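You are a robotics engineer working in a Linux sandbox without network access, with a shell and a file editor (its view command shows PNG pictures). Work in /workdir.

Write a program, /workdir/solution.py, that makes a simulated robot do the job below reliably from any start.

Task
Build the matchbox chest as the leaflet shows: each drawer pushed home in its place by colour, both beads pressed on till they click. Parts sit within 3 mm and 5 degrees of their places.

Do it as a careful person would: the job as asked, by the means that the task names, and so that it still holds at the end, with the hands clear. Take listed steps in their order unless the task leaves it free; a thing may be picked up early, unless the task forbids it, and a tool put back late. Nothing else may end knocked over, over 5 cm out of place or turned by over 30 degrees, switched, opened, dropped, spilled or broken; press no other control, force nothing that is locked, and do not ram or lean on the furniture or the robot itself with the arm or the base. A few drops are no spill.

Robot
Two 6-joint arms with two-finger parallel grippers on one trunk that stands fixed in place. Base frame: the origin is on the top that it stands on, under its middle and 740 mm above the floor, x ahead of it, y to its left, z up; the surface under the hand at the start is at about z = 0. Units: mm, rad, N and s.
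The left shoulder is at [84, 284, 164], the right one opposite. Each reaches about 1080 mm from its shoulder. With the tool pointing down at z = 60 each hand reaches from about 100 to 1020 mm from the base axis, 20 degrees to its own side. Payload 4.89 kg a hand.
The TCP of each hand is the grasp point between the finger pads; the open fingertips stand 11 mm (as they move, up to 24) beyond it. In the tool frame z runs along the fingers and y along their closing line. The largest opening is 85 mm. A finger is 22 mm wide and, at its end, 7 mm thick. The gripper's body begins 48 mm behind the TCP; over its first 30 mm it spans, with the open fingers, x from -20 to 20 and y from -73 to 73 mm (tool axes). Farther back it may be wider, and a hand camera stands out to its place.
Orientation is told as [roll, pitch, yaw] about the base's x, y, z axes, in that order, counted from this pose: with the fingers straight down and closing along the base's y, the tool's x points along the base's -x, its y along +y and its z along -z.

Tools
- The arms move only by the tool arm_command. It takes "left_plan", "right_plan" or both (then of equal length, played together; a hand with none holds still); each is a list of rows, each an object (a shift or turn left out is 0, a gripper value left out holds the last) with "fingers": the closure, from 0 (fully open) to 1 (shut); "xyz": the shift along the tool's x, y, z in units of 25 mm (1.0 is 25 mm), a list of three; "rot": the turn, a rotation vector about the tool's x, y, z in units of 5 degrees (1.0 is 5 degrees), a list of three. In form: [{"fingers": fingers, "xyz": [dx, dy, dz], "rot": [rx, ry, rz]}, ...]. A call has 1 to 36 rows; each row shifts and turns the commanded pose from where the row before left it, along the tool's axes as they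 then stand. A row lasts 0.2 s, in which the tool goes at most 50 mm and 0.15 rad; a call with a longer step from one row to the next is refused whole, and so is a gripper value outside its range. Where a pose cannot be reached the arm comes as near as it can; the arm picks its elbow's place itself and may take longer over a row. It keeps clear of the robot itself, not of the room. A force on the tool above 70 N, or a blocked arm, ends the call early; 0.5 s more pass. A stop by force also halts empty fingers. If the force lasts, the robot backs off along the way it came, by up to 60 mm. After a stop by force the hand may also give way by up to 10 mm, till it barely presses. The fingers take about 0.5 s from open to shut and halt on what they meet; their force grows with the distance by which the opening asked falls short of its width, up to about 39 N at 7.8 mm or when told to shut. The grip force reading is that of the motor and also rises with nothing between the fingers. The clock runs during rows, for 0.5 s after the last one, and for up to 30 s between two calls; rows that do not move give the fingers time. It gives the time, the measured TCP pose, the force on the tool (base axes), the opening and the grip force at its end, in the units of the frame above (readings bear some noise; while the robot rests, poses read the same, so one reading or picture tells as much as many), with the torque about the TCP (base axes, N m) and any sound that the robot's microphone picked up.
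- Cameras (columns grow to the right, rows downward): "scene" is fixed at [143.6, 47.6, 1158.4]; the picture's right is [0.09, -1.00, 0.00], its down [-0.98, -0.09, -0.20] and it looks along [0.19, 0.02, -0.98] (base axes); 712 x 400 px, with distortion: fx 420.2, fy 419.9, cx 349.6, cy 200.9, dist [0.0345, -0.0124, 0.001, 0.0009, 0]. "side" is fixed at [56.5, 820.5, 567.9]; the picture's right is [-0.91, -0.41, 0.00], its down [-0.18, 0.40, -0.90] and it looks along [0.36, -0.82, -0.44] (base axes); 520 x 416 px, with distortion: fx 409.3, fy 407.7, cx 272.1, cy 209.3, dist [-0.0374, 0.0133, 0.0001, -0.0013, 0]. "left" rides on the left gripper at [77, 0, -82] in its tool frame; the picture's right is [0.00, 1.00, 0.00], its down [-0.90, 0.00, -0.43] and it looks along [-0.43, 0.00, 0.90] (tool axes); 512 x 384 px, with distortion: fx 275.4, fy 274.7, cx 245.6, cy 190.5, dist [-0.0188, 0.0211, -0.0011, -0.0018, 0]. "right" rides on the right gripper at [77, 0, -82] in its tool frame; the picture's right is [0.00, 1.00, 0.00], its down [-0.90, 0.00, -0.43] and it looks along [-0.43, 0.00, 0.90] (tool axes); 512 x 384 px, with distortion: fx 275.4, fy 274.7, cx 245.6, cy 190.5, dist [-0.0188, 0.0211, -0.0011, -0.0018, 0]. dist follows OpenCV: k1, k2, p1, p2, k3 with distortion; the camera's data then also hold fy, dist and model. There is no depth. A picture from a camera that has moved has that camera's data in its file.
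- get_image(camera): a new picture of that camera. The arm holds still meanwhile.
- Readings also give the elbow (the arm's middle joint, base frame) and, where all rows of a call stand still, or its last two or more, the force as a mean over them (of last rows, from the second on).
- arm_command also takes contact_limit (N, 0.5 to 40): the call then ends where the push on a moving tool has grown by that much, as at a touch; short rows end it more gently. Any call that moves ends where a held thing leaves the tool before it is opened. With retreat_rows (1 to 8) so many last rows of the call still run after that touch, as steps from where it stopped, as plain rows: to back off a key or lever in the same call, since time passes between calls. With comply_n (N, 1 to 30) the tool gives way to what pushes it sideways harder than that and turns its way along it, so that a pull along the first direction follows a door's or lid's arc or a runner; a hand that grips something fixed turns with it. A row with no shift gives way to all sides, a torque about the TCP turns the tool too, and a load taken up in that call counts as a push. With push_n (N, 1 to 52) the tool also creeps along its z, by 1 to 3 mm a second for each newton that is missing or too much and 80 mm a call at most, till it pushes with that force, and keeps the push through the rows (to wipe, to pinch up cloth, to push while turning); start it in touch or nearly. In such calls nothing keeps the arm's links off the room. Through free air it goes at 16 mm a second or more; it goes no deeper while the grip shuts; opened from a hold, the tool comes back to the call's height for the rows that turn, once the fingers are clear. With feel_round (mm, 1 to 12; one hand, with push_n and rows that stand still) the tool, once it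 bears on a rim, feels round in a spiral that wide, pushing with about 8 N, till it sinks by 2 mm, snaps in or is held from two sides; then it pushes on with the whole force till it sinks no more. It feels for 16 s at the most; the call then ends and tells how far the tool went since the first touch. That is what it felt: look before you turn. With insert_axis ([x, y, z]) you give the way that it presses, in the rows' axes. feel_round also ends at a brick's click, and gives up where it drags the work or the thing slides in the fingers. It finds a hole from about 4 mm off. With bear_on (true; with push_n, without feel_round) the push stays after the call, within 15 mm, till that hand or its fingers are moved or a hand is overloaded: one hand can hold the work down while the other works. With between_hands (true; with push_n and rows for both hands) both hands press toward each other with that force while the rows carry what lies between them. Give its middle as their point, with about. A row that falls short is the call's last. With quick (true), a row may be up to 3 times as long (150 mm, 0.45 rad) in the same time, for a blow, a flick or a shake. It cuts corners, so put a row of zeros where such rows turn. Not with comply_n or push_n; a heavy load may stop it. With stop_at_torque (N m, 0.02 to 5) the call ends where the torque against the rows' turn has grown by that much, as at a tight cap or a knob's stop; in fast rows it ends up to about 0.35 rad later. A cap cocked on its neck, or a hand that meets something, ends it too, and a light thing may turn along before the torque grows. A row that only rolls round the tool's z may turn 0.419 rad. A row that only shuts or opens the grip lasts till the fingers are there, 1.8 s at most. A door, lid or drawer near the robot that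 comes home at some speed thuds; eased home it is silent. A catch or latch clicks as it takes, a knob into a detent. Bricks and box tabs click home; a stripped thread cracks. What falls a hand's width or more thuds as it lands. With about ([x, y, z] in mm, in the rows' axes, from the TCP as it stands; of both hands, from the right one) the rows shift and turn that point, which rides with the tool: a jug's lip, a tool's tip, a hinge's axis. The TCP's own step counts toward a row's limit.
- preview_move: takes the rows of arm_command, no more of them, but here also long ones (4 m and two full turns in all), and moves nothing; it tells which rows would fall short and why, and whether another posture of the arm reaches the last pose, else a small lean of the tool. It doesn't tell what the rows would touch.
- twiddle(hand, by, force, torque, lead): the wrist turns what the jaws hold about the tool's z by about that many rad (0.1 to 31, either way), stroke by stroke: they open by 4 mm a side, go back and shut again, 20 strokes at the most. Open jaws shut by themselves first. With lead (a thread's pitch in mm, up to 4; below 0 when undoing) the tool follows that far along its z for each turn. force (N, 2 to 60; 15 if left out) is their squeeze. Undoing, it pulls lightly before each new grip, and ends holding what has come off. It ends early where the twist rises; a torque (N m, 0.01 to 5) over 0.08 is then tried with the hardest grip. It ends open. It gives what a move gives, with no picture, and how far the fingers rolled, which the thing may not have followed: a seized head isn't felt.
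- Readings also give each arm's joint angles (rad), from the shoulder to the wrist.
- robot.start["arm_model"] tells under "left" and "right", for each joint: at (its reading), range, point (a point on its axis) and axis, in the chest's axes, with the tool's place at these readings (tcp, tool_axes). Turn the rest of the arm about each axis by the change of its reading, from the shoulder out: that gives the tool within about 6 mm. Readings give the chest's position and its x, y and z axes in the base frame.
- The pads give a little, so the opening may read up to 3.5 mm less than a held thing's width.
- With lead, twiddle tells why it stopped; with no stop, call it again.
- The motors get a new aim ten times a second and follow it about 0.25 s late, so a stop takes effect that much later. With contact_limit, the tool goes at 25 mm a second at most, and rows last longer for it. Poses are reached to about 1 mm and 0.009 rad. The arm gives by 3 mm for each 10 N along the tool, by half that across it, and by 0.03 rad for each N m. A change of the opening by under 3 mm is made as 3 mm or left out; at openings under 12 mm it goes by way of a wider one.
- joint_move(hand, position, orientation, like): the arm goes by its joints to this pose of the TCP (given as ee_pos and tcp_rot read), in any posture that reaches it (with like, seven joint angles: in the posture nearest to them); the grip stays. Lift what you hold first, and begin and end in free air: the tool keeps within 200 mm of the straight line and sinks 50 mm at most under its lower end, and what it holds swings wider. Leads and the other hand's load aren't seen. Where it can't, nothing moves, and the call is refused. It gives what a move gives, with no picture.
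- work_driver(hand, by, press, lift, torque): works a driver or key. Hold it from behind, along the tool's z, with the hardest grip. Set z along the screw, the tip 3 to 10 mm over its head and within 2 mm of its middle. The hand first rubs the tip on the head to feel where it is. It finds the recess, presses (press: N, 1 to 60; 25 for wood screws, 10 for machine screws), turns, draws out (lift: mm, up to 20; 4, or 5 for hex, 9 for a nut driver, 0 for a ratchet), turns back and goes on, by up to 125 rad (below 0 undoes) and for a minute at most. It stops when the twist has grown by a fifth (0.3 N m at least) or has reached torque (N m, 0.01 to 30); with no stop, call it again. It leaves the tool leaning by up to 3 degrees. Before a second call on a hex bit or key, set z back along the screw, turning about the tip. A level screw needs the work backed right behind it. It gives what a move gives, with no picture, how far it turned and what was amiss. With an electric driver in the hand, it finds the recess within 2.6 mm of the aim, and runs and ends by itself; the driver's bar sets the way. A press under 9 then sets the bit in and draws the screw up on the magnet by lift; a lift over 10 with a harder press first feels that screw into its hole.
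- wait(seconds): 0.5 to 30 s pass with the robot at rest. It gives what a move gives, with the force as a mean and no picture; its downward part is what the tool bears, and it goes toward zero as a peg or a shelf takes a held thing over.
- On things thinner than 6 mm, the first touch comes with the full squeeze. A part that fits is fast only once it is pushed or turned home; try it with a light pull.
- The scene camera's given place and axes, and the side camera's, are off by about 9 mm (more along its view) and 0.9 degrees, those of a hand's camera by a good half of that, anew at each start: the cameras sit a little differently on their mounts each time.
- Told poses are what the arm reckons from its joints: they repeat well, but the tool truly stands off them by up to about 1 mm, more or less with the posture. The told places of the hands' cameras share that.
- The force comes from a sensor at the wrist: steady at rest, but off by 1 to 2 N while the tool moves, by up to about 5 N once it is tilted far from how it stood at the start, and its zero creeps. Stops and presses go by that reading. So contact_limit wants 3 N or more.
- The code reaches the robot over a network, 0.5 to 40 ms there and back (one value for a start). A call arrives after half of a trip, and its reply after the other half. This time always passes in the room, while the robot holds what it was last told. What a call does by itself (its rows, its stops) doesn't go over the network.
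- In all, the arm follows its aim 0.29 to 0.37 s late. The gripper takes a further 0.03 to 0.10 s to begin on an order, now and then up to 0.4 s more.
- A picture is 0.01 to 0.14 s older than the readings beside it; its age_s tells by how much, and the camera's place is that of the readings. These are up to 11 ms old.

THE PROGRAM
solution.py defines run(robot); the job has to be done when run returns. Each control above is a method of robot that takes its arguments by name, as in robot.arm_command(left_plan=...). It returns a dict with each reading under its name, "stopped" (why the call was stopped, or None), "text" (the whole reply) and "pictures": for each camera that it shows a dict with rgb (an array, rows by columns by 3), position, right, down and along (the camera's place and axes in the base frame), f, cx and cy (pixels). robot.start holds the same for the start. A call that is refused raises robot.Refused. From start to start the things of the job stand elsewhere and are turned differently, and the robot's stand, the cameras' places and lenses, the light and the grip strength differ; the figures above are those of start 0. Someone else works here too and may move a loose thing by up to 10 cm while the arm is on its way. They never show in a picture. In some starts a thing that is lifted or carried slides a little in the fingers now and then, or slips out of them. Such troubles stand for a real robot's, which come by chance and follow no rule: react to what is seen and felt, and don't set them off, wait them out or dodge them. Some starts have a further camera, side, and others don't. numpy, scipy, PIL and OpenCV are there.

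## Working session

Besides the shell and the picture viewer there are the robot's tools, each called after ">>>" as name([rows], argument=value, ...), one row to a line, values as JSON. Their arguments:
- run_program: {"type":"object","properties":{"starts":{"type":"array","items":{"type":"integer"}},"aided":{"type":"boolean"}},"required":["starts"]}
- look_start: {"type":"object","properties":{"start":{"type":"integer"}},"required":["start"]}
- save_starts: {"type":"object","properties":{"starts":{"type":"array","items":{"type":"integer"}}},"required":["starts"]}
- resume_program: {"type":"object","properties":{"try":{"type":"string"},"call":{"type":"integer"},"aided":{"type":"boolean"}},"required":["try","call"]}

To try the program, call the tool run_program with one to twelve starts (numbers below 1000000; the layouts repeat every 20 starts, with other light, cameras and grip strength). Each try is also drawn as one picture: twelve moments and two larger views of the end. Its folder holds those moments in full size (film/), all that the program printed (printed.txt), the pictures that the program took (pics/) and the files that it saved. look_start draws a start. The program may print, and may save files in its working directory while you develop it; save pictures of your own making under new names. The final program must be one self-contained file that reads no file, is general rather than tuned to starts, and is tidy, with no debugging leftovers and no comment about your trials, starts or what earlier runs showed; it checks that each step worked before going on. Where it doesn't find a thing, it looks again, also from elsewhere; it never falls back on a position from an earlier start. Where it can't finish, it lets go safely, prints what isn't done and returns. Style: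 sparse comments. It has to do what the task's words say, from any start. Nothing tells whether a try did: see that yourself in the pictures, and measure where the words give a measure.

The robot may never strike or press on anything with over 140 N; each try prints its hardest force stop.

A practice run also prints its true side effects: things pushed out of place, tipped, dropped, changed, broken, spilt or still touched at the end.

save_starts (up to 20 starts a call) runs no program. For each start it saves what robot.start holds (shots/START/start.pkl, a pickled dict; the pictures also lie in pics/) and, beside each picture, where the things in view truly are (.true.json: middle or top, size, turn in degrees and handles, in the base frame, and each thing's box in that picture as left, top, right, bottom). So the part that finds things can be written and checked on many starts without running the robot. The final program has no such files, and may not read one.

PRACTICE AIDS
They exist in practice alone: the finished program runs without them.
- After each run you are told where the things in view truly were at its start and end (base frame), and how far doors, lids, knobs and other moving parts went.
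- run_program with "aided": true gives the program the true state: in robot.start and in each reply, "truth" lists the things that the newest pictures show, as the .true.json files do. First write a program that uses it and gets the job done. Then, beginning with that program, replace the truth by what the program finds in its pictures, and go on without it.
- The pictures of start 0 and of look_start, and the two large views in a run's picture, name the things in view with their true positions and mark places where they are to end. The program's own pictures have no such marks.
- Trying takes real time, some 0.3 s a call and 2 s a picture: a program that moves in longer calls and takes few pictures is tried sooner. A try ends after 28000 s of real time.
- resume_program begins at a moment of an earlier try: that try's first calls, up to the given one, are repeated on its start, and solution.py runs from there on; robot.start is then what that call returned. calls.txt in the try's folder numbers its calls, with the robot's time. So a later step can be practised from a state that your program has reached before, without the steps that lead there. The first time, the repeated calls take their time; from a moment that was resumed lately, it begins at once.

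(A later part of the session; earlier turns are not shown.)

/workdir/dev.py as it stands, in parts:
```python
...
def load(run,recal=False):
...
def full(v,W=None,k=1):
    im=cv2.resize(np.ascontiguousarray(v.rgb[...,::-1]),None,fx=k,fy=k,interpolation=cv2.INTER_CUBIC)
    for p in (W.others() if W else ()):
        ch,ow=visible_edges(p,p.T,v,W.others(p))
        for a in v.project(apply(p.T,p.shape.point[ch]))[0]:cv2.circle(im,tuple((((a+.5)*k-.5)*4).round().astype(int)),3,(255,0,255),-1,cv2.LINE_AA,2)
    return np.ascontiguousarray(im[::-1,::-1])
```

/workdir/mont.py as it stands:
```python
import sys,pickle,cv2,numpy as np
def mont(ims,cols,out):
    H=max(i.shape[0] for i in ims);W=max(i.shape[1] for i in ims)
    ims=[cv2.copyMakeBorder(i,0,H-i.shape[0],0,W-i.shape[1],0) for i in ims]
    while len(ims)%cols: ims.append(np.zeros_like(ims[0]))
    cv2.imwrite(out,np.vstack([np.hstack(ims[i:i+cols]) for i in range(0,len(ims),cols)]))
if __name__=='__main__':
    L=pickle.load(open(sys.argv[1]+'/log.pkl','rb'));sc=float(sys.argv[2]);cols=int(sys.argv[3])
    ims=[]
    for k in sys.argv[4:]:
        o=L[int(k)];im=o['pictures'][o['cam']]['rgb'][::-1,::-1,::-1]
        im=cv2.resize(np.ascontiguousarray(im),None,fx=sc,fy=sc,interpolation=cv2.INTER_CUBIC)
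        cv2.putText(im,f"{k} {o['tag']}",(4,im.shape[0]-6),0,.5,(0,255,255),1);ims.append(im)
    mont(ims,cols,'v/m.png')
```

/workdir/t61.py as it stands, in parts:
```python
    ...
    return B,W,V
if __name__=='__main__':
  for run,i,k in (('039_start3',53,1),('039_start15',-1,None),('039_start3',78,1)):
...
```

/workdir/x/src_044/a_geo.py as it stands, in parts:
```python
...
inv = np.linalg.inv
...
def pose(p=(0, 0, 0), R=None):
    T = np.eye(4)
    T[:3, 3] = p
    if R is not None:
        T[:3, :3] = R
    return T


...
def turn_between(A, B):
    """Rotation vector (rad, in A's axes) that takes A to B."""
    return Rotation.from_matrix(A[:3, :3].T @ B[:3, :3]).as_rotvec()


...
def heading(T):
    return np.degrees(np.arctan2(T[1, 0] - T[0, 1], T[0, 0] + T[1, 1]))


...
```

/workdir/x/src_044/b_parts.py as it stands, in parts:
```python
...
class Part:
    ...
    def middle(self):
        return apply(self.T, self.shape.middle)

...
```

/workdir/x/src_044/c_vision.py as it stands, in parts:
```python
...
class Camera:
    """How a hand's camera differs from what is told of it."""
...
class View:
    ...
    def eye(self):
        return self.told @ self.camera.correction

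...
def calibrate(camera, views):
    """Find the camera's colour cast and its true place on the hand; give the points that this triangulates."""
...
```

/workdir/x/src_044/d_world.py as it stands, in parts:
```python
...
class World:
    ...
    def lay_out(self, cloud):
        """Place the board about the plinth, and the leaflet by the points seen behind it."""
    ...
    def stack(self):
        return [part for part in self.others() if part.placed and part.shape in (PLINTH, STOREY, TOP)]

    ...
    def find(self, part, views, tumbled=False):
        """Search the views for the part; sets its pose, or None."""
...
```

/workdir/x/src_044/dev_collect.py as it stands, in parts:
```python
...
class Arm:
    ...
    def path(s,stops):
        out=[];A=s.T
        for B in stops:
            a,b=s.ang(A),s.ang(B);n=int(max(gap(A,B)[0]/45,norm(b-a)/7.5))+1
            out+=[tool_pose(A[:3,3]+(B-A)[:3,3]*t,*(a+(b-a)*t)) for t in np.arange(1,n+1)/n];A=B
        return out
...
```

```bash
cd /workdir && cat src/c_vision.py
```

```text
# ---------------------------------------------------------------- seeing

HUES = {"red": (-15, 11), "green": (80, 165), "blue": (195, 250),
        "brown": (12, 27), "wood": (26, 64), "warm": (-10, 45)}
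LEEWAY = np.array([1, 1, 1, 0.25, 0.25, 0.25])  # of a told camera pose


def sample(image, pixels):
    pixels = np.ascontiguousarray(pixels, np.float32)
    return cv2.remap(image, pixels, None, cv2.INTER_LINEAR, borderMode=cv2.BORDER_REPLICATE)


def ramp(value, zero, one):
    return np.clip((value - zero) / (one - zero), 0, 1)


class Camera:
    """How a hand's camera differs from what is told of it."""

    def __init__(self):
        self.correction = np.eye(4)
        self.cast = np.ones(3, np.float32)


class View:
    def __init__(self, picture, camera, tool, opening):
        self.rgb, self.camera, self.tool = picture["rgb"], camera, tool
        self.fingers = finger_solids(int(round(opening)))
        self.focal = np.array([picture["f"], picture.get("fy", picture["f"])])
        self.centre = np.array([picture["cx"], picture["cy"]])
        self.dist = np.array(picture.get("dist", np.zeros(5)), float)
        u, _, v = np.linalg.svd(np.array([picture["right"], picture["down"], picture["along"]]).T)
        self.told = pose(picture["position"], u @ v)
        self.signals = {}

    @property
    def eye(self):
        return self.told @ self.camera.correction

    def project(self, points):
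        """Pixels of the points, and whether they lie in the picture."""
        local = apply(inv(self.eye), points)
        x, y = np.clip(np.moveaxis(local[..., :2] / np.maximum(local[..., 2:], 1), -1, 0), -1.3, 1.3)
        k1, k2, p1, p2, k3 = self.dist
        r = x * x + y * y
        radial = 1 + r * (k1 + r * (k2 + r * k3))
        pixels = np.stack([x * radial + 2 * p1 * x * y + p2 * (r + 2 * x * x),
                           y * radial + 2 * p2 * x * y + p1 * (r + 2 * y * y)], -1) * self.focal + self.centre
        size = np.array(self.rgb.shape[1::-1])
        return pixels, (abs(pixels - size / 2) < size / 2 - 6).all(-1) & (local[..., 2] > 20)

    def rays(self, pixels):
        """Directions through the pixels, in the camera's axes."""
        K = np.c_[np.diag([*self.focal, 0])[:, :2], [*self.centre, 1]]
        flat = cv2.undistortPoints(np.asarray(pixels, float).reshape(-1, 1, 2), K, self.dist)[:, 0]
        return np.c_[flat, np.ones(len(flat))]

    def hidden(self, points, others=(), margin=1.0):
        """Which points lie behind the fingers or behind other parts."""
        eye = self.eye[:3, 3]
        sight = points.mean(0) - eye
        reach = norm(points - points.mean(0), axis=1).max()
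        groups = [(self.fingers, self.tool, margin)]
        for other in others:
            t = np.clip((other.middle - eye) @ sight / (sight @ sight), 0, 1)
            if norm(eye + t * sight - other.middle) < other.shape.radius + reach:
                groups.append((other.shape.solids, other.T, -0.6))
        result = np.zeros(len(points), bool)
        for solids, T, grown in groups:
            local, source = apply(inv(T), points), apply(inv(T), eye)
            for solid in solids:
                result |= solid.hides(local, source, grown)
        return result

    def open_sky(self):
        """Small picture that is 0 on the fingers."""
        if "sky" not in self.signals:
            h, w = self.rgb.shape[:2]
            grid = np.stack(np.meshgrid(np.arange(0, w, 8), np.arange(0, h, 8)), -1)
            free = ~self.hidden(apply(self.eye, 300 * self.rays(grid)), margin=2.5)
            self.signals["sky"] = free.reshape(grid.shape[:2]).astype(np.float32)
        return self.signals["sky"]

    def silhouette(self, corners):
        """Picture of a quarter of the size that is 1 on the solid with these corners."""
        outline = cv2.convexHull((4 * self.project(corners)[0]).astype(np.int32))
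        return cv2.fillConvexPoly(np.zeros(self.rgb[::4, ::4].shape[:2], np.float32), outline, 1, shift=4)

    def signal(self, colour):
        """How strongly each pixel shows the colour: 0 on grey and on other hues."""
        if colour not in self.signals:
            rgb = self.rgb.astype(np.float32) / self.camera.cast
            hue, saturation, _ = cv2.split(cv2.cvtColor(cv2.GaussianBlur(rgb, (0, 0), 0.8), cv2.COLOR_RGB2HSV))
            hue = (hue + 60) % 360 - 60
            if colour == "yellow":
                match = ramp(hue, 32, 38) * ramp(hue, 75, 65) * ramp(hue + 40 * saturation, 56, 63)
            else:
                low, high = HUES[colour]
                match = ramp(hue, low - 3, low + 3) * ramp(hue, high + 3, high - 3)
            self.signals[colour] = (rgb.max(2) * match * ramp(saturation, 0.07, 0.2)).astype(np.float32)
        return self.signals[colour]


def calibrate(camera, views):
    """Find the camera's colour cast and its true place on the hand; give the points that this triangulates."""
    pixels = np.vstack([cv2.blur(v.rgb, (3, 3))[130::4, ::4].reshape(-1, 3) for v in views]).astype(np.float32)
    pixels = pixels[pixels.mean(1) > 35]
    camera.cast = np.median(pixels / pixels.mean(1, keepdims=True), 0)

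    sift = cv2.SIFT_create(3000, contrastThreshold=0.012, enable_precise_upscale=True)
    features = []
    for view in views:
        free = cv2.resize(view.open_sky(), view.rgb.shape[1::-1]) > 0.99
        keys, descriptors = sift.detectAndCompute(cv2.cvtColor(view.rgb, cv2.COLOR_RGB2GRAY), free.astype(np.uint8))
        features.append((view.rays([k.pt for k in keys]), descriptors, [k.size for k in keys]))
    pairs = []
    for i, j in combinations(range(len(views)), 2):
        for m, n in cv2.BFMatcher().knnMatch(features[i][1], features[j][1], k=2):
            if m.distance < 0.75 * n.distance and features[i][2][m.queryIdx] < 8:
                pairs.append((i, j, *features[i][0][m.queryIdx], *features[j][0][m.trainIdx]))
    pairs = np.array(pairs)
    told = np.array([v.told for v in views])

    def triangulate(x, pairs):
        """x: the camera's correction, then each view's own small error."""
        A, B = (told @ [twist(x[:6] + own * LEEWAY) for own in x[6:].reshape(-1, 6)])[pairs[:, :2].T.astype(int)]
        a, b = (np.einsum("nij,nj->ni", C[:, :3, :3], ray) for C, ray in ((A, pairs[:, 2:5]), (B, pairs[:, 5:])))
        base, across = B[:, :3, 3] - A[:, :3, 3], np.cross(a, b)
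        slopes = [np.einsum("nji,nj->ni", C[:, :3, :2], np.cross(base, ray)) for C, ray in ((A, b), (B, a))]
        miss = views[0].focal[0] * (across * base).sum(1) / norm(np.hstack(slopes), axis=1)
        depth = (np.cross(base, b) * across).sum(1) / (across * across).sum(1)
        return miss, A[:, :3, 3] + a * depth[:, None], depth

    x = np.zeros(6 + 6 * len(views))
    for limit, scale, prior in ((20, 5, 1e4), (15, 3, 1e4), (8, 2, 1e4), *((5, s, 1) for s in np.geomspace(2, 0.4, 6))):
        miss, points, depth = triangulate(x, pairs)
        good = (abs(miss) < limit) & (depth > 100) & (points[:, 2] > -60) & (points[:, 2] < 300)
        miss, points = miss[good], points[good]
        J = np.stack([triangulate(x + step, pairs[good])[0] - miss for step in 0.01 * np.eye(len(x))], 1) / 0.01
        weight = 1 / (1 + (miss / scale) ** 2) ** 2
        stiffness = np.where(np.arange(len(x)) < 6, 1e-3, prior)
        x -= np.linalg.solve(J.T @ (J * weight[:, None]) + np.diag(stiffness), J.T @ (weight * miss) + stiffness * x)
    camera.correction = twist(x[:6])
    return points[abs(miss) < 0.5]


def in_sight(part, T, view, others, points, pieces):
    """Which of these points of the part lie in the picture with nothing before them."""
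    shape, eye = part.shape, apply(inv(T), view.eye[:3, 3])
    seen = view.project(apply(T, points))[1]
    for k, solid in enumerate(shape.solids if len(shape.solids) > 1 else ()):
        seen &= (pieces == k) | ~solid.hides(points, eye, 0.7)
    return seen & ~view.hidden(apply(T, points), others) if seen.any() else seen


def visible_edges(part, T, view, others):
    """The edge points worth measuring in this view, and the way from each to its darker side."""
    shape = part.shape
    sight = apply(inv(T), view.eye[:3, 3]) - shape.point
    sight /= norm(sight, axis=1, keepdims=True)
    swap = (shape.second @ T[2, :3] > shape.first @ T[2, :3])[:, None]
    upper, lower = np.where(swap, shape.second, shape.first), np.where(swap, shape.first, shape.second)
    a, b = (sight * upper).sum(1), (sight * lower).sum(1)
    outline = (a * b < 0) & (~shape.sharp | (np.maximum(a, b) > 0.28))
    crease = shape.sharp & (upper @ T[2, :3] > 0.6) & (a > 0.28) & (b > 0)
    side_on = abs((sight * shape.tangent).sum(1)) < 0.95
    chosen = np.flatnonzero(np.where(shape.hole, a > 0.3, outline | crease) & side_on)
    chosen = chosen[in_sight(part, T, view, others, shape.point[chosen], shape.piece[chosen])]
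    for other in others if part.placed else ():
        if other.placed and other.shape in (STOREY, TOP):
            chosen = chosen[other.shape.solids[0].distance(apply(inv(other.T) @ T, shape.point[chosen])) > 1.5]
    return chosen, np.where(crease[:, None], lower - upper, shape.outward)[chosen]


def measure_edges(part, T, view, chosen, outward, reach):
    """For each edge point: pixels to the edge seen, its contrast, and pixels per mm of a shift."""
    shape = part.shape
    points = apply(T, shape.point[chosen])
    pixels = view.project(points)[0]
    slope = np.stack([view.project(points + 0.1 * axis)[0] - pixels for axis in (X, Y, Z)], -1) * 10
    tangent = np.einsum("nij,nj->ni", slope, shape.tangent[chosen] @ T[:3, :3].T)
    tangent /= norm(tangent, axis=1, keepdims=True)
    normal = tangent[:, ::-1] * (1, -1)
    gradient = np.einsum("ni,nij->nj", normal, slope)
    sign = np.sign((gradient * (outward @ T[:3, :3].T)).sum(1))[:, None]
    normal, gradient = normal * sign, gradient * sign

    span = int(2 * max(2.0, reach * np.median(norm(gradient, axis=1))))
    steps = np.arange(-span - 8, span + 9) / 2
    lines = [pixels[:, None] + steps[:, None] * normal[:, None] + side * tangent[:, None] for side in (-1.2, 0, 1.2)]
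    strength = np.zeros(lines[0].shape[:2], np.float32)
    for k in np.unique(shape.piece[chosen]):
        rows = shape.piece[chosen] == k
        strength[rows] = sum(sample(view.signal(shape.colours[k] or part.colour), line[rows]) for line in lines) / 3
    mean = cv2.blur(strength, (5, 1))
    inside, outside = mean[:, 5:-11], mean[:, 11:-5]
    contrast = (inside - outside) / (inside + outside + 35)
    best = (contrast * (1 - 0.5 * (steps[8:-8] / steps[-9]) ** 2)).argmax(1)
    rows = np.arange(len(chosen))[:, None]

    profile = sum(sample(view.rgb, line).astype(np.float32) for line in lines)[rows, best[:, None] + np.arange(17)]
    jump = profile[:, 2:6].mean(1) - profile[:, 11:15].mean(1)
    fall = np.maximum(np.einsum("nkc,nc->nk", profile[:, 2:-4] - profile[:, 4:-2], jump), 0)
    fall = np.maximum(fall - 0.5 * fall.max(1, keepdims=True), 0) + 1e-6
    offset = steps[8 + best] + fall @ np.arange(-5, 6) / 2 / fall.sum(1)
    return offset, contrast[rows[:, 0], best], gradient


def fit(part, T, views, others, reaches, give, riders=()):
    """Move the part from T, by about `give` (its own axes), till its edges lie on those in the views.

    Riders move with it and count as well. Gives the pose and the share of the edges that were found.
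    """
    anchor, middle, share = T, shift(*part.shape.middle), 0.0
    members = [(part, shift())] + [(rider, inv(part.T) @ rider.T) for rider in riders]
    stiffness = np.diag(1 / np.array(give, float) ** 2)
    for reach in reaches:
        found = []
        for view, (member, place) in product(views, members):
            chosen, outward = visible_edges(member, T @ place, view, [other for other in others if other is not member])
            if len(chosen) > 4:
                offset, contrast, gradient = measure_edges(member, T @ place, view, chosen, outward, reach)
                gradient = gradient @ T[:3, :3]
                lever = np.radians(np.cross(apply(place, member.shape.point[chosen]) - part.shape.middle, gradient))
                found.append(np.c_[offset, ramp(contrast, 0.1, 0.35), gradient, lever])
        if sum(map(len, found)) < 15:
            return T, 0.0
        found = np.vstack(found)
        offset, trust, J = found[:, 0], found[:, 1], found[:, 2:]
        moved = inv(anchor @ middle) @ T @ middle
        moved = np.r_[moved[:3, 3], np.degrees(turn_between(np.eye(4), moved))]
        step = np.zeros(6)
        for scale in np.geomspace(max(1.0, reach * np.median(norm(J[:, :3], axis=1))), max(0.5, reach / 5), 6):
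            weight = trust / (1 + ((offset - J @ step) / scale) ** 2) / max(1.0, scale) ** 2 / 2
            step = np.linalg.solve(J.T @ (J * weight[:, None]) + stiffness, J.T @ (weight * offset) - stiffness @ moved)
        T = T @ middle @ twist(step) @ inv(middle)
        share = np.mean(trust * np.exp(-((offset - J @ step) / 1.2) ** 2))
    return T, share


def cues_in_sight(part, T, view, others):
    cues, piece = part.shape.cues, len(part.shape.solids) - 1
    sight = apply(inv(T), view.eye[:3, 3]) - cues[:, :3]
    facing = (sight * cues[:, 6:9]).sum(1) >= 0.45 * norm(sight, axis=1) * norm(cues[:, 6:9], axis=1)
    dark, light = (in_sight(part, T, view, others, points, piece) for points in (cues[:, :3], cues[:, 3:6]))
    return cues[facing & dark & light]


def evidence(part, T, views, others=()):
    """From -1 to 1: do the views show the part this way round? 0 where they can't tell."""
    votes = [np.zeros(6)]
    for view in views:
        seen = cues_in_sight(part, T, view, others)
        if len(seen):
            signal = view.signal(part.shape.colours[-1] or part.colour)
            dark, light = sample(signal, view.project(apply(T, [seen[:, :3], seen[:, 3:6]]))[0]) + 10
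            votes.append(seen[:, 9] * (2 * ramp(dark / light, 0.75, 0.45) - 1))
    return np.concatenate(votes).mean()


def grain(part, T, views, others):
    """The tones of the matchsticks in the upper face, as a unit vector; zeros if that face isn't in sight."""
    x, y = np.mgrid[-27:13:0.44, -52:52:2.0]
    face, total = apply(T, np.dstack([x, y, 0 * x + 2 * part.shape.middle[2]])), 0 * x
    for view in views:
        sight = view.eye[:3, 3] - face.mean((0, 1))
        if sight @ T[:3, 2] > 0.35 * norm(sight):
            pixels, inside = view.project(face)
            inside &= ~view.hidden(face.reshape(-1, 3), others, 4).reshape(x.shape)
            tone = cv2.blur(np.log(sample(view.rgb[..., 1].astype(np.float32), pixels) + 10), (5, 5))
            tone -= cv2.blur(tone, (1, 15))
            total += inside * np.clip(tone / (np.median(abs(tone)) + 1e-6), -2, 2)
    return total.ravel() / max(norm(total), 1e-6)


def right_face_up(part, views, others):
    """Of the two poses in which a storey or the top looks alike, the one that agrees with its grain."""
    def agreement(T):
        seen = grain(part, T, views, others)
        return (seen @ part.grain - 0.4) * seen.any()

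    return max(part.T, part.turned(turn("x", 180)), key=agreement)


def bore_seen(centre, axes, views, others):
    """For each way that a bead's axis may point, how plainly the views show the dark bore at its foot."""
    across = np.cross(axes, (0.01, 0.02, 1))
    across /= norm(across, axis=1, keepdims=True)
    disc = RING[:, :1] * across[:, None] + RING[:, 1:2] * np.cross(axes, across)[:, None]
    mouths, votes = centre - 8 * axes, np.zeros(len(axes))
    for view in views:
        red, sight = view.rgb[..., 0].astype(np.float32) + 1, centre - view.eye[:3, 3]
        dark, light = (sample(red, view.project(mouths[:, None] + r * disc)[0]) for r in (1.6, 4.9))
        facing = ramp(axes @ sight / norm(sight), 0.2, 0.4) * ~view.hidden(mouths, others)
        votes += facing * ramp(dark.mean(1) / np.percentile(light, 25, axis=1), 0.9, 0.4)
    return votes


def fit_bead(part, T, views, others):
    """A bead's outline tells where it lies, its bore how it is tipped; with no bore in sight it stands upright."""
    upright = shift(*apply(T, BEAD.middle) - BEAD.middle)
    T, share = fit(part, upright, views, others, (7, 3, 1.5), (5, 5, 5, 0.01, 0.01, 0.01))
    centre, turns = apply(T, BEAD.middle), np.vstack(BEAD.rests[1:])
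    votes = bore_seen(centre, turns[:, :3, 2], views, others)
    dbg('bore', round(votes.max(), 2))  #DEV
    if votes.max() > 0.12:
        tipped = shift(*centre) @ turns[votes.argmax()] @ shift(*-BEAD.middle)
        tipped, tipped_share = fit(part, tipped, views, others, (3, 1.5), (3, 3, 3, 0.01, 0.01, 0.01))
        if tipped_share + 0.2 * votes.max() > share - 0.06:
            return tipped, max(share, tipped_share)
    return T, share


def plan_view(colour, views, cells):
    """For each cell, the share of the views in which it shows the colour."""
    votes, seen = np.zeros((2, *cells.shape[:2]), np.float32)
    for view in views:
        pixels, inside = view.project(cells)
        inside &= sample(view.open_sky(), pixels / 8) > 0.99
        votes += inside * ramp(sample(view.signal(colour), pixels), 12, 35)
        seen += inside
    return votes / np.maximum(seen, 1.5)


def footprints(share, outline, cell):
    """Cells and turns at which the outline matches the plan view, the best first."""
    size = int((norm(outline, axis=1).max() + 13) / cell)
    grid = np.stack(np.mgrid[-size:size + 1, -size:size + 1], -1) * cell
    planes = ConvexHull(outline).equations
    yaws = np.arange(0, 180, 6 if size * cell > 33 else 180)
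    matches = []
    for yaw in yaws:
        distance = (grid @ turn("z", yaw)[:2, :2] @ planes[:, :2].T + planes[:, 2]).max(-1)
        body, rim = np.clip(-distance, -2, 2) + 2, np.maximum(distance - 2, 0) * (distance < 12)
        kernel = body / body.sum() - 0.7 * rim / rim.sum()
        matches.append(cv2.filter2D(share, -1, kernel, borderType=cv2.BORDER_CONSTANT))
    best, which = np.max(matches, 0), np.argmax(matches, 0)
    peaks = np.argwhere((best == cv2.dilate(best, np.ones((13, 13)))) & (best > 0.3))
    return [(i, j, yaws[which[i, j]]) for i, j in sorted(peaks, key=lambda p: -best[tuple(p)])]
```

```bash
cd /workdir && cat dev.py; cat runs/045_start120/pics/008_right.json; echo; cat runs/045_start120/pics/000_right.json; ls runs/045_start120/pics/*.png | xargs -n1 basename | tr '\n' ' '; cat t60.py
```

```text
import pickle,glob,os,sys,time
exec(''.join(open(f'/workdir/src/{n}.py').read() for n in ('a_geo','b_parts','c_vision','d_world','e_arm','f_grips','g_task')))
def dbg(*a):pass
from mont import mont
SH={'storey':(STOREY,'wood'),'top':(TOP,'brown'),'crest':(CREST,'warm'),'bead':(BEAD,'yellow'),'drawer':(DRAWER,None),'plinth':(PLINTH,'brown')}
def load(run,recal=False):
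    L=pickle.load(open(run+'/log.pkl','rb'));cams={n:Camera() for n in('left','right')};V=[]
    for o in L:
        v=View(o['pictures'][o['cam']],cams[o['cam']],o['T'],o['opening']);v.tag=o['tag'];v.side=o['cam'];v.thing=o.get('thing');V.append(v)
    f=run+'/cal2.pkl'
    if recal or not os.path.exists(f):
        out={}
        for n,c in cams.items():
            pts=calibrate(c,[v for v in V if v.side==n and v.tag=='cal']);out[n]=(c.correction,c.cast,pts)
        pickle.dump(out,open(f,'wb'))
    out=pickle.load(open(f,'rb'))
    for n,c in cams.items():c.correction,c.cast,c.cloud=out[n]
    return V,cams
def truth_part(t,V):
    k=t['name'].split()[-1];sh,col=SH[k];c=(sh.corners.min(0)+sh.corners.max(0))/2
    T=shift(*t['centre'])@turn('z',t['yaw']+90)@shift(*-c)
    p=Part(k,sh,col);p.T=T;p.tilt=t['tilt']
    if col is None:
        sc={c:sum(float(sample(v.signal(c),v.project(p.middle[None,None])[0])[0,0]) for v in V) for c in('red','green','blue')};p.colour=max(sc,key=sc.get)
    return p
def draw(p,T,v,others=(),k=3,pad=14,size=None,reach=1):
    ch,ow=visible_edges(p,T,v,others);px=v.project(apply(T,p.shape.corners))[0]
    lo=np.maximum(px.min(0)-pad,0).astype(int);hi=np.minimum(px.max(0)+pad,[511,383]).astype(int)
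    if size:k=size/max(hi-lo)
    im=cv2.resize(np.ascontiguousarray(v.rgb[lo[1]:hi[1],lo[0]:hi[0],::-1]),None,fx=k,fy=k,interpolation=cv2.INTER_CUBIC)
    if len(ch):
        off,con,g=measure_edges(p,T,v,ch,ow,reach);q=v.project(apply(T,p.shape.point[ch]))[0]
        for a,o,c in zip(q,off,con):
            cv2.circle(im,tuple((((a-lo+.5)*k-.5)*4).round().astype(int)),5,(255,0,255) if c<.15 else (0,255,0) if abs(o)<.7 else (0,0,255),-1,cv2.LINE_AA,2)
    return np.ascontiguousarray(im[::-1,::-1])
RUNS=sorted(glob.glob('/workdir/runs/00[89]*'))
def rect(v,T,o,ex,ey,ru,rv,k=6,grid=10,gain=1):
    u,w=np.meshgrid(np.arange(ru[0],ru[1],1/k),np.arange(rv[0],rv[1],1/k))
    P=apply(T,np.array(o,float)+u[...,None]*np.array(ex,float)+w[...,None]*np.array(ey,float))
    im=cv2.remap(v.rgb[...,::-1].copy(),v.project(P)[0].astype(np.float32),None,cv2.INTER_CUBIC)
    im=np.clip(im*float(gain),0,255).astype(np.uint8)
    for a in range(int(np.ceil(ru[0]/grid))*grid,int(ru[1]),grid):
        x=int(round((a-ru[0])*k));cv2.putText(im,str(a),(x-8,10),0,.35,(255,255,0),1)
        for b in range(int(np.ceil(rv[0]/grid))*grid,int(rv[1]),grid):
            cv2.drawMarker(im,(x,int(round((b-rv[0])*k))),(255,255,0),cv2.MARKER_CROSS,4,1)
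    for b in range(int(np.ceil(rv[0]/grid))*grid,int(rv[1]),grid):cv2.putText(im,str(b),(0,int((b-rv[0])*k)+3),0,.35,(255,255,0),1)
    return im
def load2(run):
    run=sorted(glob.glob(f'/workdir/runs/{run}*'))[0] if not run.startswith('/') else run
    D=pickle.load(open(run+'/log.pkl','rb'));cams={}
    for n,(c,k) in D['cams'].items():cams[n]=Camera();cams[n].correction,cams[n].cast=c,k
    V=[]
    for o in D['log']:
        p=dict(o['pic']);p['rgb']=cv2.imdecode(p['rgb'],1)
        v=View(p,cams[o['cam']],o['T'],o['opening']);v.o=o;v.side=o['cam'];V.append(v)
    return V,cams
def world_at(v):
    W=World()
    for q,(T,pl) in zip([W.plinth]+W.loose,v.o['parts']):q.T,q.placed=T,pl
    if W.plinth.T is not None:W.lay_out(np.zeros((0,3)))
    return W
def full(v,W=None,k=1):
    im=cv2.resize(np.ascontiguousarray(v.rgb[...,::-1]),None,fx=k,fy=k,interpolation=cv2.INTER_CUBIC)
    for p in (W.others() if W else ()):
        ch,ow=visible_edges(p,p.T,v,W.others(p))
        for a in v.project(apply(p.T,p.shape.point[ch]))[0]:cv2.circle(im,tuple((((a+.5)*k-.5)*4).round().astype(int)),3,(255,0,255),-1,cv2.LINE_AA,2)
    return np.ascontiguousarray(im[::-1,::-1])
{"position": [293.1, -380.5, 422.7], "right": [0.003, 1.0, -0.0021], "down": [0.9955, -0.0028, 0.0947], "along": [0.0947, -0.0024, -0.9955], "f": 275.4, "cx": 245.6, "cy": 190.5, "fy": 274.7, "dist": [-0.0188, 0.0211, -0.0011, -0.0018, 0], "model": "radial", "age_s": 0.046}
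{"position": [459.5, -167.1, 422.9], "right": [0.0004, 1.0, -0.0003], "down": [0.903, -0.0002, 0.4297], "along": [0.4297, -0.0004, -0.903], "f": 275.4, "cx": 245.6, "cy": 190.5, "fy": 274.7, "dist": [-0.0188, 0.0211, -0.0011, -0.0018, 0], "model": "radial", "age_s": 0.054}000_left.png 000_right.png 000_scene.png 000_side.png 008_right.png 012_right.png 015_right.png 019_right.png 022_right.png 026_right.png 029_right.png 033_right.png 036_right.png 040_right.png 043_right.png 047_right.png 053_left.png 056_left.png 060_left.png 063_left.png 067_left.png 070_left.png 074_left.png 077_left.png 081_left.png 084_left.png 088_left.png 091_left.png 095_left.png 099_left.png 103_left.png 109_right.png 112_right.png 116_right.png 123_left.png 126_left.png 130_left.png 134_left.png 137_left.png 140_left.png 144_left.png 149_left.png 154_right.png 158_right.png 161_right.png 165_right.png 168_right.png 171_right.png 175_right.png 178_right.png 184_left.png 187_left.png 191_left.png 195_left.png 198_left.png 202_left.png 205_left.png 208_left.png 214_right.png 217_right.png 220_right.png 224_right.png 227_right.png 230_right.png 233_right.png 237_right.png 243_left.png 246_left.png 255_left.png 258_left.png 262_left.png 265_left.png 268_left.png 271_left.png 274_left.png 278_left.png 284_right.png 287_right.png 290_right.png 294_right.png 297_right.png 300_right.png 303_right.png 306_right.png 312_left.png 315_left.png 318_left.png 321_left.png 325_left.png 328_left.png 331_left.png 334_left.png 339_right.png 342_right.png 346_right.png 349_right.png 352_right.png 355_right.png 358_right.png 361_right.png 367_left.png 370_left.png 379_left.png 382_left.png 385_left.png 388_left.png 391_left.png 394_left.png 398_left.png 401_left.png 407_right.png 410_right.png 413_right.png 416_right.png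 420_right.png 435_right.png 438_right.png 441_right.png 447_left.png 450_left.png 453_left.png 456_left.png 459_left.png 462_left.png 465_left.png 468_left.png 474_right.png 477_right.png 480_right.png 483_right.png 486_right.png 489_right.png 492_right.png 495_right.png from dev import *
import sys
run=sys.argv[1];idx=[int(a) for a in sys.argv[2].split(',')]
V,c=load2(run)
ims=[]
for i in idx:
    im=full(V[i],None);cv2.putText(im,str(i),(5,20),0,.7,(0,255,255),2);ims.append(im)
n=3
while len(ims)%n:ims.append(ims[0]*0)
cv2.imwrite('v/m.png',np.vstack([np.hstack(ims[i:i+n]) for i in range(0,len(ims),n)]))
```

```bash
cd /workdir && cat > t67.py <<'E'
from dev import *
import json
from PIL import Image
MOUNT=pose((77,0,-82),np.array([[0,1,0],[-.903,0,-.4297],[-.4297,0,.903]]).T)
def load3(run):
    cams={n:Camera() for n in('left','right')};V=[]
    for f in sorted(glob.glob(f'runs/{run}/pics/*_left.png')+glob.glob(f'runs/{run}/pics/*_right.png')):
        n,side=os.path.basename(f)[:-4].split('_')
        if n=='000':continue
        p=json.load(open(f[:-4]+'.json'));p['rgb']=np.array(Image.open(f).convert('RGB'))
        v=View(p,cams[side],np.eye(4),85);v.tool=v.told@inv(MOUNT);v.side=side;v.n=int(n);V.append(v)
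    return V,cams
if __name__=='__main__':
    V,cams=load3(sys.argv[1])
    cl=[calibrate(cams['right'],V[:12]),calibrate(cams['left'],V[12:24])]
    for n,c in cams.items():print(n,c.correction[:3,3].round(1),np.degrees(turn_between(np.eye(4),c.correction)).round(2),c.cast)
    print([len(c) for c in cl])
    W=World();print(W.find(W.plinth,V[:24]),W.plinth.T.round(2));W.lay_out(np.vstack(cl))
    for p in W.loose:
        W.find(p,V[:30]);print(p.name,None if p.T is None else (p.middle.round(1),round(heading(p.T))))
    ims=[full(V[i],W) for i in (0,2,4,12,14,16)]
    cv2.imwrite('v/m.png',np.vstack([np.hstack(ims[i:i+3]) for i in (0,3)]))
E
OMP_NUM_THREADS=1 python3 t67.py 045_start120
```

```text
left [-4.3 -0.6  4.5] [-0.07  0.12 -0.18] [1.0130719 1.0071048 0.9760956]
right [ 3.6  2.4 -5. ] [0.05 0.52 0.18] [1.0134048  0.99731904 0.98668444]
[1663, 664]
True [[ 1.0000e+00  0.0000e+00  1.0000e-02  3.8802e+02]
 [-0.0000e+00  1.0000e+00  1.0000e-02 -1.2045e+02]
 [-1.0000e-02 -1.0000e-02  1.0000e+00  1.2680e+01]
 [ 0.0000e+00  0.0000e+00  0.0000e+00  1.0000e+00]]
storey (array([473.5, 222. ,   8.8]), -113)
storey None
storey None
top (array([461.7, 227.3,  16.9]), 67)
blue drawer (array([ 328.9, -287.9,   21.9]), -57)
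green drawer (array([ 318.8, -362.1,   21.9]), 0)
red drawer (array([ 390.7, -468. ,   22.6]), -80)
blue drawer (array([ 467.5, -276. ,   22.2]), 34)
green drawer (array([ 443.5, -362.2,   21.8]), 0)
red drawer (array([ 282.9, -452.3,   22.2]), -126)
bead (array([194.2, -88.5,   7.7]), 0)
bead (array([253.6, -15.6,  21.3]), 0)
crest (array([283.4, 224.6,  37.4]), 0)
```

View /workdir/v/m.png

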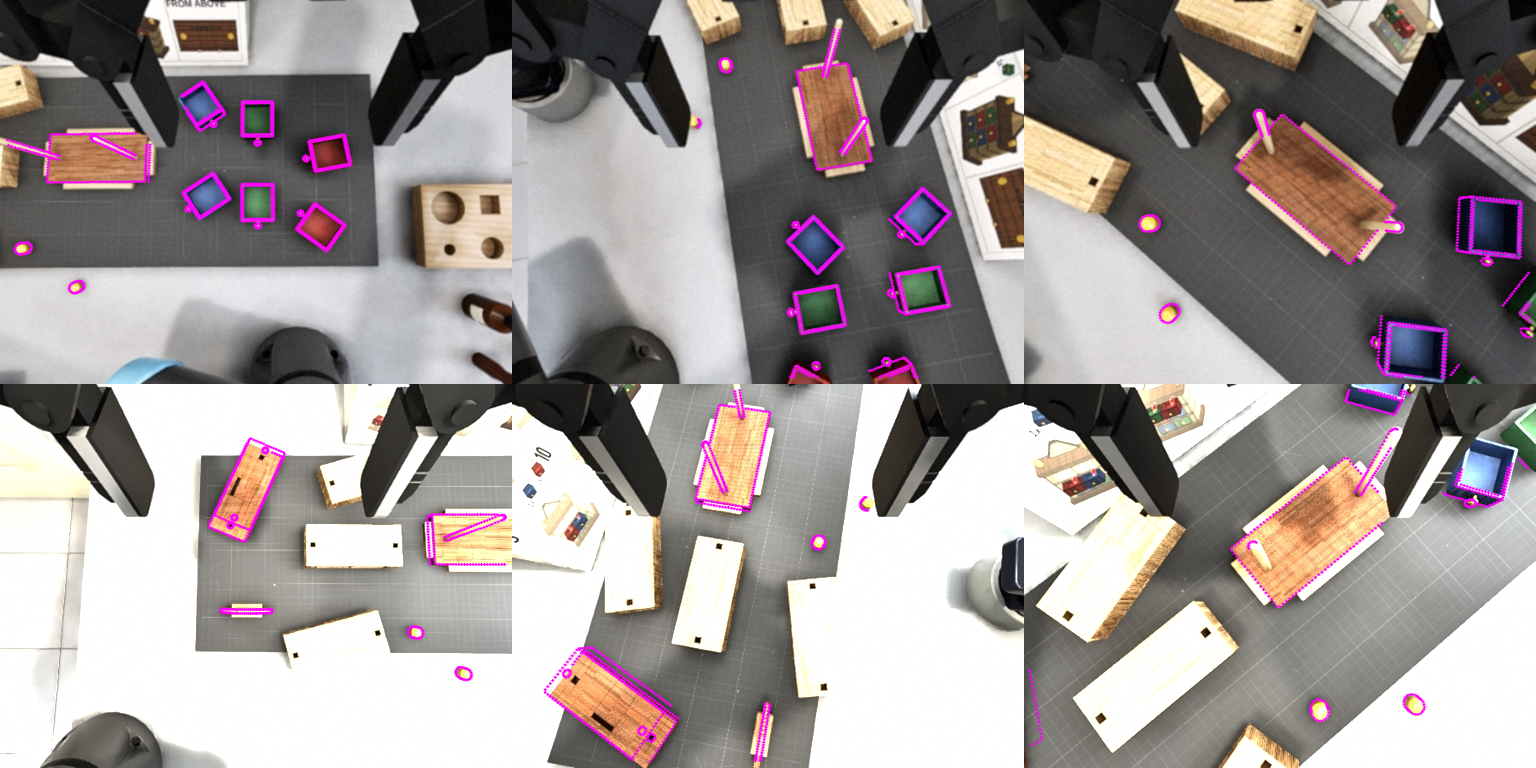

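```bash
cd /workdir && cat > t68.py <<'E'
import glob,os,re,numpy as np,cv2
seen={}
for r in sorted(glob.glob('runs/*_start*')):
    s=int(r.split('start')[1])
    for side in('left','right'):
        f=[x for x in sorted(glob.glob(f'{r}/pics/*_{side}.png')) if '/000_' not in x][:12]
        if len(f)==12 and int(r[5:8])>=14 and (s,side) not in seen:
            I=np.stack([cv2.imread(x)[130::2,::2] for x in f]).reshape(-1,3)
            g=I.mean(1)
            seen[s,side]=(r,np.percentile(g,[25,50,90]).round(),(I.min(1)>245).mean().round(3))
L=sorted(seen.items(),key=lambda kv:kv[1][1][0])
for k,v in L[:8]+L[len(L)//2:len(L)//2+2]+L[-16:]:print(k,*v)
print(len(L))
E
python3 t68.py; ls shots | wc -l; ls shots/0 shots/0/pics
```

```text
(5, 'left') runs/018_start5 [ 23.  52. 168.] 0.0
(86, 'right') runs/035_start86 [ 30.  64. 176.] 0.0
(115, 'right') runs/045_start115 [ 30.  61. 184.] 0.0
(12, 'right') runs/017_start12 [ 31.  59. 204.] 0.001
(7, 'left') runs/018_start7 [ 31.  55. 173.] 0.0
(32, 'left') runs/023_start32 [ 31.  63. 178.] 0.0
(104, 'left') runs/042_start104 [ 32.  61. 183.] 0.005
(104, 'right') runs/042_start104 [ 32.  60. 187.] 0.001
(55, 'left') runs/029_start55 [ 47.  80. 191.] 0.003
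(57, 'right') runs/029_start57 [ 47.  71. 189.] 0.0
(83, 'left') runs/035_start83 [ 58.  89. 217.] 0.018
(105, 'right') runs/042_start105 [ 58.  85. 227.] 0.026
(51, 'right') runs/024_start51 [ 59.  92. 242.] 0.066
(79, 'left') runs/035_start79 [ 59.  95. 234.] 0.051
(117, 'left') runs/045_start117 [ 59.  87. 226.] 0.045
(81, 'right') runs/035_start81 [ 60.  93. 237.] 0.06
(103, 'right') runs/042_start103 [ 60.  89. 241.] 0.067
(115, 'left') runs/045_start115 [ 60.  93. 232.] 0.044
(35, 'right') runs/023_start35 [ 61.  90. 235.] 0.062
(8, 'right') runs/018_start8 [ 62.  89. 240.] 0.07
(39, 'right') runs/023_start39 [ 62.  88. 225.] 0.04
(63, 'right') runs/029_start63 [ 62.  90. 239.] 0.066
(3, 'left') runs/017_start3 [ 63.  96. 228.] 0.044
(46, 'right') runs/024_start46 [ 63.  95. 239.] 0.055
(48, 'right') runs/024_start48 [ 65.  85. 226.] 0.043
(120, 'left') runs/045_start120 [113. 179. 255.] 0.346
222
20
shots/0:
pics
start.pkl

shots/0/pics:
000_left.json
000_left.png
000_left.true.json
000_right.json
000_right.png
000_right.true.json
000_scene.json
000_scene.png
000_scene.true.json
000_side.json
000_side.png
000_side.true.json
```

>>> save_starts(starts=[1000,1001,1002,1003,1004,1005,1006,1007,1008,1009,1010,1011,1012,1013,1014,1015,1016,1017,1018,1019])

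```text
shots/1000: start.pkl, pics/000_scene.true.json, pics/000_right.true.json, pics/000_left.true.json, pics/000_side.true.json
shots/1001: start.pkl, pics/000_scene.true.json, pics/000_right.true.json, pics/000_left.true.json, pics/000_side.true.json
shots/1002: start.pkl, pics/000_scene.true.json, pics/000_right.true.json, pics/000_left.true.json, pics/000_side.true.json
shots/1003: start.pkl, pics/000_scene.true.json, pics/000_right.true.json, pics/000_left.true.json, pics/000_side.true.json
shots/1004: start.pkl, pics/000_scene.true.json, pics/000_right.true.json, pics/000_left.true.json, pics/000_side.true.json
shots/1005: start.pkl, pics/000_scene.true.json, pics/000_right.true.json, pics/000_left.true.json, pics/000_side.true.json
shots/1006: start.pkl, pics/000_scene.true.json, pics/000_right.true.json, pics/000_left.true.json, pics/000_side.true.json
shots/1007: start.pkl, pics/000_scene.true.json, pics/000_right.true.json, pics/000_left.true.json, pics/000_side.true.json
shots/1008: start.pkl, pics/000_scene.true.json, pics/000_right.true.json, pics/000_left.true.json, pics/000_side.true.json
shots/1009: start.pkl, pics/000_scene.true.json, pics/000_right.true.json, pics/000_left.true.json, pics/000_side.true.json
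shots/1010: start.pkl, pics/000_scene.true.json, pics/000_right.true.json, pics/000_left.true.json, pics/000_side.true.json
shots/1011: start.pkl, pics/000_scene.true.json, pics/000_right.true.json, pics/000_left.true.json, pics/000_side.true.json
shots/1012: start.pkl, pics/000_scene.true.json, pics/000_right.true.json, pics/000_left.true.json, pics/000_side.true.json
shots/1013: start.pkl, pics/000_scene.true.json, pics/000_right.true.json, pics/000_left.true.json, pics/000_side.true.json
shots/1014: start.pkl, pics/000_scene.true.json, pics/000_right.true.json, pics/000_left.true.json, pics/000_side.true.json
shots/1015: start.pkl, pics/000_scene.true.json, pics/000_right.true.json, pics/000_left.true.json, pics/000_side.true.json
shots/1016: start.pkl, pics/000_scene.true.json, pics/000_right.true.json, pics/000_left.true.json, pics/000_side.true.json
shots/1017: start.pkl, pics/000_scene.true.json, pics/000_right.true.json, pics/000_left.true.json, pics/000_side.true.json
shots/1018: start.pkl, pics/000_scene.true.json, pics/000_right.true.json, pics/000_left.true.json, pics/000_side.true.json
shots/1019: start.pkl, pics/000_scene.true.json, pics/000_right.true.json, pics/000_left.true.json, pics/000_side.true.json
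```

```bash
cd /workdir && cat > t69.py <<'E'
import glob,cv2,numpy as np
ims=[]
for s in (120,100,48,5):
    r=sorted(glob.glob(f'runs/0[1-4]?_start{s}'))[-1]
    for side in ('left','right'):
        im=cv2.resize(cv2.imread(f'{r}/pics/000_{side}.png'),None,fx=.6,fy=.6);g=im.mean(2)
        print(s,side,g.mean().round(),np.percentile(g,[10,50,90,99]).round())
        cv2.putText(im,f'{s} {side}',(5,20),0,.6,(0,0,255),2);ims.append(im)
cv2.imwrite('v/m.png',np.vstack([np.hstack(ims[i::2]) for i in (0,1)]))
for f in sorted(glob.glob('runs/045_start120/pics/*_left.png'))[::6]:
    g=cv2.imread(f).mean(2);print(f[-12:],np.percentile(g,[10,25,50,90]).round(),(g>250).mean().round(2))
E
python3 t69.py
```

```text
120 left 210.0 [ 68. 254. 255. 255.]
120 right 141.0 [ 33. 154. 229. 254.]
100 left 121.0 [ 19. 139. 176. 213.]
100 right 110.0 [ 23. 109. 192. 221.]
48 left 150.0 [ 28. 170. 203. 211.]
48 right 131.0 [ 31. 135. 218. 233.]
5 left 99.0 [  9. 121. 149. 165.]
5 right 113.0 [ 27. 121. 195. 232.]
000_left.png [ 66. 179. 254. 255.] 0.61
070_left.png [ 58. 107. 149. 255.] 0.26
091_left.png [ 78. 146. 254. 255.] 0.53
130_left.png [ 61. 124. 192. 255.] 0.44
184_left.png [ 90. 146. 254. 255.] 0.56
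205_left.png [ 66. 127. 180. 255.] 0.36
262_left.png [ 61. 139. 239. 255.] 0.49
312_left.png [ 78. 135. 254. 255.] 0.58
331_left.png [ 59. 135. 240. 255.] 0.47
385_left.png [ 69. 138. 254. 255.] 0.56
447_left.png [ 73. 134. 254. 255.] 0.54
465_left.png [ 67. 124. 204. 255.] 0.44
```

View /workdir/v/m.png

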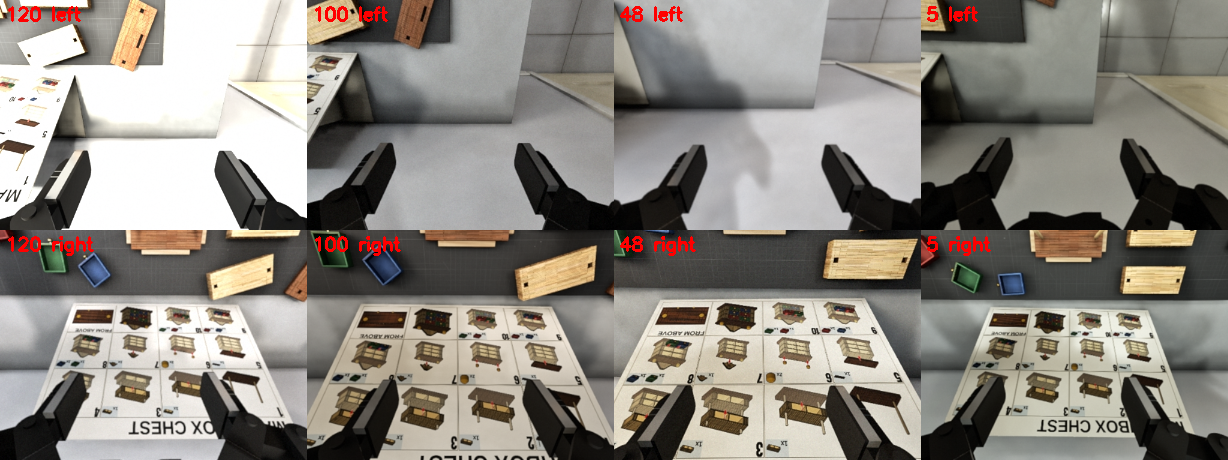

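>>> save_starts(starts=[1020,1021,1022,1023,1024,1025,1026,1027,1028,1029,1030,1031,1032,1033,1034,1035,1036,1037,1038,1039])

```text
shots/1020: start.pkl, pics/000_scene.true.json, pics/000_right.true.json, pics/000_left.true.json, pics/000_side.true.json
shots/1021: start.pkl, pics/000_scene.true.json, pics/000_right.true.json, pics/000_left.true.json, pics/000_side.true.json
shots/1022: start.pkl, pics/000_scene.true.json, pics/000_right.true.json, pics/000_left.true.json, pics/000_side.true.json
shots/1023: start.pkl, pics/000_scene.true.json, pics/000_right.true.json, pics/000_left.true.json, pics/000_side.true.json
shots/1024: start.pkl, pics/000_scene.true.json, pics/000_right.true.json, pics/000_left.true.json, pics/000_side.true.json
shots/1025: start.pkl, pics/000_scene.true.json, pics/000_right.true.json, pics/000_left.true.json, pics/000_side.true.json
shots/1026: start.pkl, pics/000_scene.true.json, pics/000_right.true.json, pics/000_left.true.json, pics/000_side.true.json
shots/1027: start.pkl, pics/000_scene.true.json, pics/000_right.true.json, pics/000_left.true.json, pics/000_side.true.json
shots/1028: start.pkl, pics/000_scene.true.json, pics/000_right.true.json, pics/000_left.true.json, pics/000_side.true.json
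shots/1029: start.pkl, pics/000_scene.true.json, pics/000_right.true.json, pics/000_left.true.json, pics/000_side.true.json
shots/1030: start.pkl, pics/000_scene.true.json, pics/000_right.true.json, pics/000_left.true.json, pics/000_side.true.json
shots/1031: start.pkl, pics/000_scene.true.json, pics/000_right.true.json, pics/000_left.true.json, pics/000_side.true.json
shots/1032: start.pkl, pics/000_scene.true.json, pics/000_right.true.json, pics/000_left.true.json, pics/000_side.true.json
shots/1033: start.pkl, pics/000_scene.true.json, pics/000_right.true.json, pics/000_left.true.json, pics/000_side.true.json
shots/1034: start.pkl, pics/000_scene.true.json, pics/000_right.true.json, pics/000_left.true.json, pics/000_side.true.json
shots/1035: start.pkl, pics/000_scene.true.json, pics/000_right.true.json, pics/000_left.true.json, pics/000_side.true.json
shots/1036: start.pkl, pics/000_scene.true.json, pics/000_right.true.json, pics/000_left.true.json, pics/000_side.true.json
shots/1037: start.pkl, pics/000_scene.true.json, pics/000_right.true.json, pics/000_left.true.json, pics/000_side.true.json
shots/1038: start.pkl, pics/000_scene.true.json, pics/000_right.true.json, pics/000_left.true.json, pics/000_side.true.json
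shots/1039: start.pkl, pics/000_scene.true.json, pics/000_right.true.json, pics/000_left.true.json, pics/000_side.true.json
```

>>> save_starts(starts=[1040,1041,1042,1043,1044,1045,1046,1047,1048,1049,1050,1051,1052,1053,1054,1055,1056,1057,1058,1059])

```text
shots/1040: start.pkl, pics/000_scene.true.json, pics/000_right.true.json, pics/000_left.true.json, pics/000_side.true.json
shots/1041: start.pkl, pics/000_scene.true.json, pics/000_right.true.json, pics/000_left.true.json, pics/000_side.true.json
shots/1042: start.pkl, pics/000_scene.true.json, pics/000_right.true.json, pics/000_left.true.json, pics/000_side.true.json
shots/1043: start.pkl, pics/000_scene.true.json, pics/000_right.true.json, pics/000_left.true.json, pics/000_side.true.json
shots/1044: start.pkl, pics/000_scene.true.json, pics/000_right.true.json, pics/000_left.true.json, pics/000_side.true.json
shots/1045: start.pkl, pics/000_scene.true.json, pics/000_right.true.json, pics/000_left.true.json, pics/000_side.true.json
shots/1046: start.pkl, pics/000_scene.true.json, pics/000_right.true.json, pics/000_left.true.json, pics/000_side.true.json
shots/1047: start.pkl, pics/000_scene.true.json, pics/000_right.true.json, pics/000_left.true.json, pics/000_side.true.json
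shots/1048: start.pkl, pics/000_scene.true.json, pics/000_right.true.json, pics/000_left.true.json, pics/000_side.true.json
shots/1049: start.pkl, pics/000_scene.true.json, pics/000_right.true.json, pics/000_left.true.json, pics/000_side.true.json
shots/1050: start.pkl, pics/000_scene.true.json, pics/000_right.true.json, pics/000_left.true.json, pics/000_side.true.json
shots/1051: start.pkl, pics/000_scene.true.json, pics/000_right.true.json, pics/000_left.true.json, pics/000_side.true.json
shots/1052: start.pkl, pics/000_scene.true.json, pics/000_right.true.json, pics/000_left.true.json, pics/000_side.true.json
shots/1053: start.pkl, pics/000_scene.true.json, pics/000_right.true.json, pics/000_left.true.json, pics/000_side.true.json
shots/1054: start.pkl, pics/000_scene.true.json, pics/000_right.true.json, pics/000_left.true.json, pics/000_side.true.json
shots/1055: start.pkl, pics/000_scene.true.json, pics/000_right.true.json, pics/000_left.true.json, pics/000_side.true.json
shots/1056: start.pkl, pics/000_scene.true.json, pics/000_right.true.json, pics/000_left.true.json, pics/000_side.true.json
shots/1057: start.pkl, pics/000_scene.true.json, pics/000_right.true.json, pics/000_left.true.json, pics/000_side.true.json
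shots/1058: start.pkl, pics/000_scene.true.json, pics/000_right.true.json, pics/000_left.true.json, pics/000_side.true.json
shots/1059: start.pkl, pics/000_scene.true.json, pics/000_right.true.json, pics/000_left.true.json, pics/000_side.true.json
```

>>> save_starts(starts=[1060,1061,1062,1063,1064,1065,1066,1067,1068,1069,1070,1071,1072,1073,1074,1075,1076,1077,1078,1079])

```text
shots/1060: start.pkl, pics/000_scene.true.json, pics/000_right.true.json, pics/000_left.true.json, pics/000_side.true.json
shots/1061: start.pkl, pics/000_scene.true.json, pics/000_right.true.json, pics/000_left.true.json, pics/000_side.true.json
shots/1062: start.pkl, pics/000_scene.true.json, pics/000_right.true.json, pics/000_left.true.json, pics/000_side.true.json
shots/1063: start.pkl, pics/000_scene.true.json, pics/000_right.true.json, pics/000_left.true.json, pics/000_side.true.json
shots/1064: start.pkl, pics/000_scene.true.json, pics/000_right.true.json, pics/000_left.true.json, pics/000_side.true.json
shots/1065: start.pkl, pics/000_scene.true.json, pics/000_right.true.json, pics/000_left.true.json, pics/000_side.true.json
shots/1066: start.pkl, pics/000_scene.true.json, pics/000_right.true.json, pics/000_left.true.json, pics/000_side.true.json
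shots/1067: start.pkl, pics/000_scene.true.json, pics/000_right.true.json, pics/000_left.true.json, pics/000_side.true.json
shots/1068: start.pkl, pics/000_scene.true.json, pics/000_right.true.json, pics/000_left.true.json, pics/000_side.true.json
shots/1069: start.pkl, pics/000_scene.true.json, pics/000_right.true.json, pics/000_left.true.json, pics/000_side.true.json
shots/1070: start.pkl, pics/000_scene.true.json, pics/000_right.true.json, pics/000_left.true.json, pics/000_side.true.json
shots/1071: start.pkl, pics/000_scene.true.json, pics/000_right.true.json, pics/000_left.true.json, pics/000_side.true.json
shots/1072: start.pkl, pics/000_scene.true.json, pics/000_right.true.json, pics/000_left.true.json, pics/000_side.true.json
shots/1073: start.pkl, pics/000_scene.true.json, pics/000_right.true.json, pics/000_left.true.json, pics/000_side.true.json
shots/1074: start.pkl, pics/000_scene.true.json, pics/000_right.true.json, pics/000_left.true.json, pics/000_side.true.json
shots/1075: start.pkl, pics/000_scene.true.json, pics/000_right.true.json, pics/000_left.true.json, pics/000_side.true.json
shots/1076: start.pkl, pics/000_scene.true.json, pics/000_right.true.json, pics/000_left.true.json, pics/000_side.true.json
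shots/1077: start.pkl, pics/000_scene.true.json, pics/000_right.true.json, pics/000_left.true.json, pics/000_side.true.json
shots/1078: start.pkl, pics/000_scene.true.json, pics/000_right.true.json, pics/000_left.true.json, pics/000_side.true.json
shots/1079: start.pkl, pics/000_scene.true.json, pics/000_right.true.json, pics/000_left.true.json, pics/000_side.true.json
```

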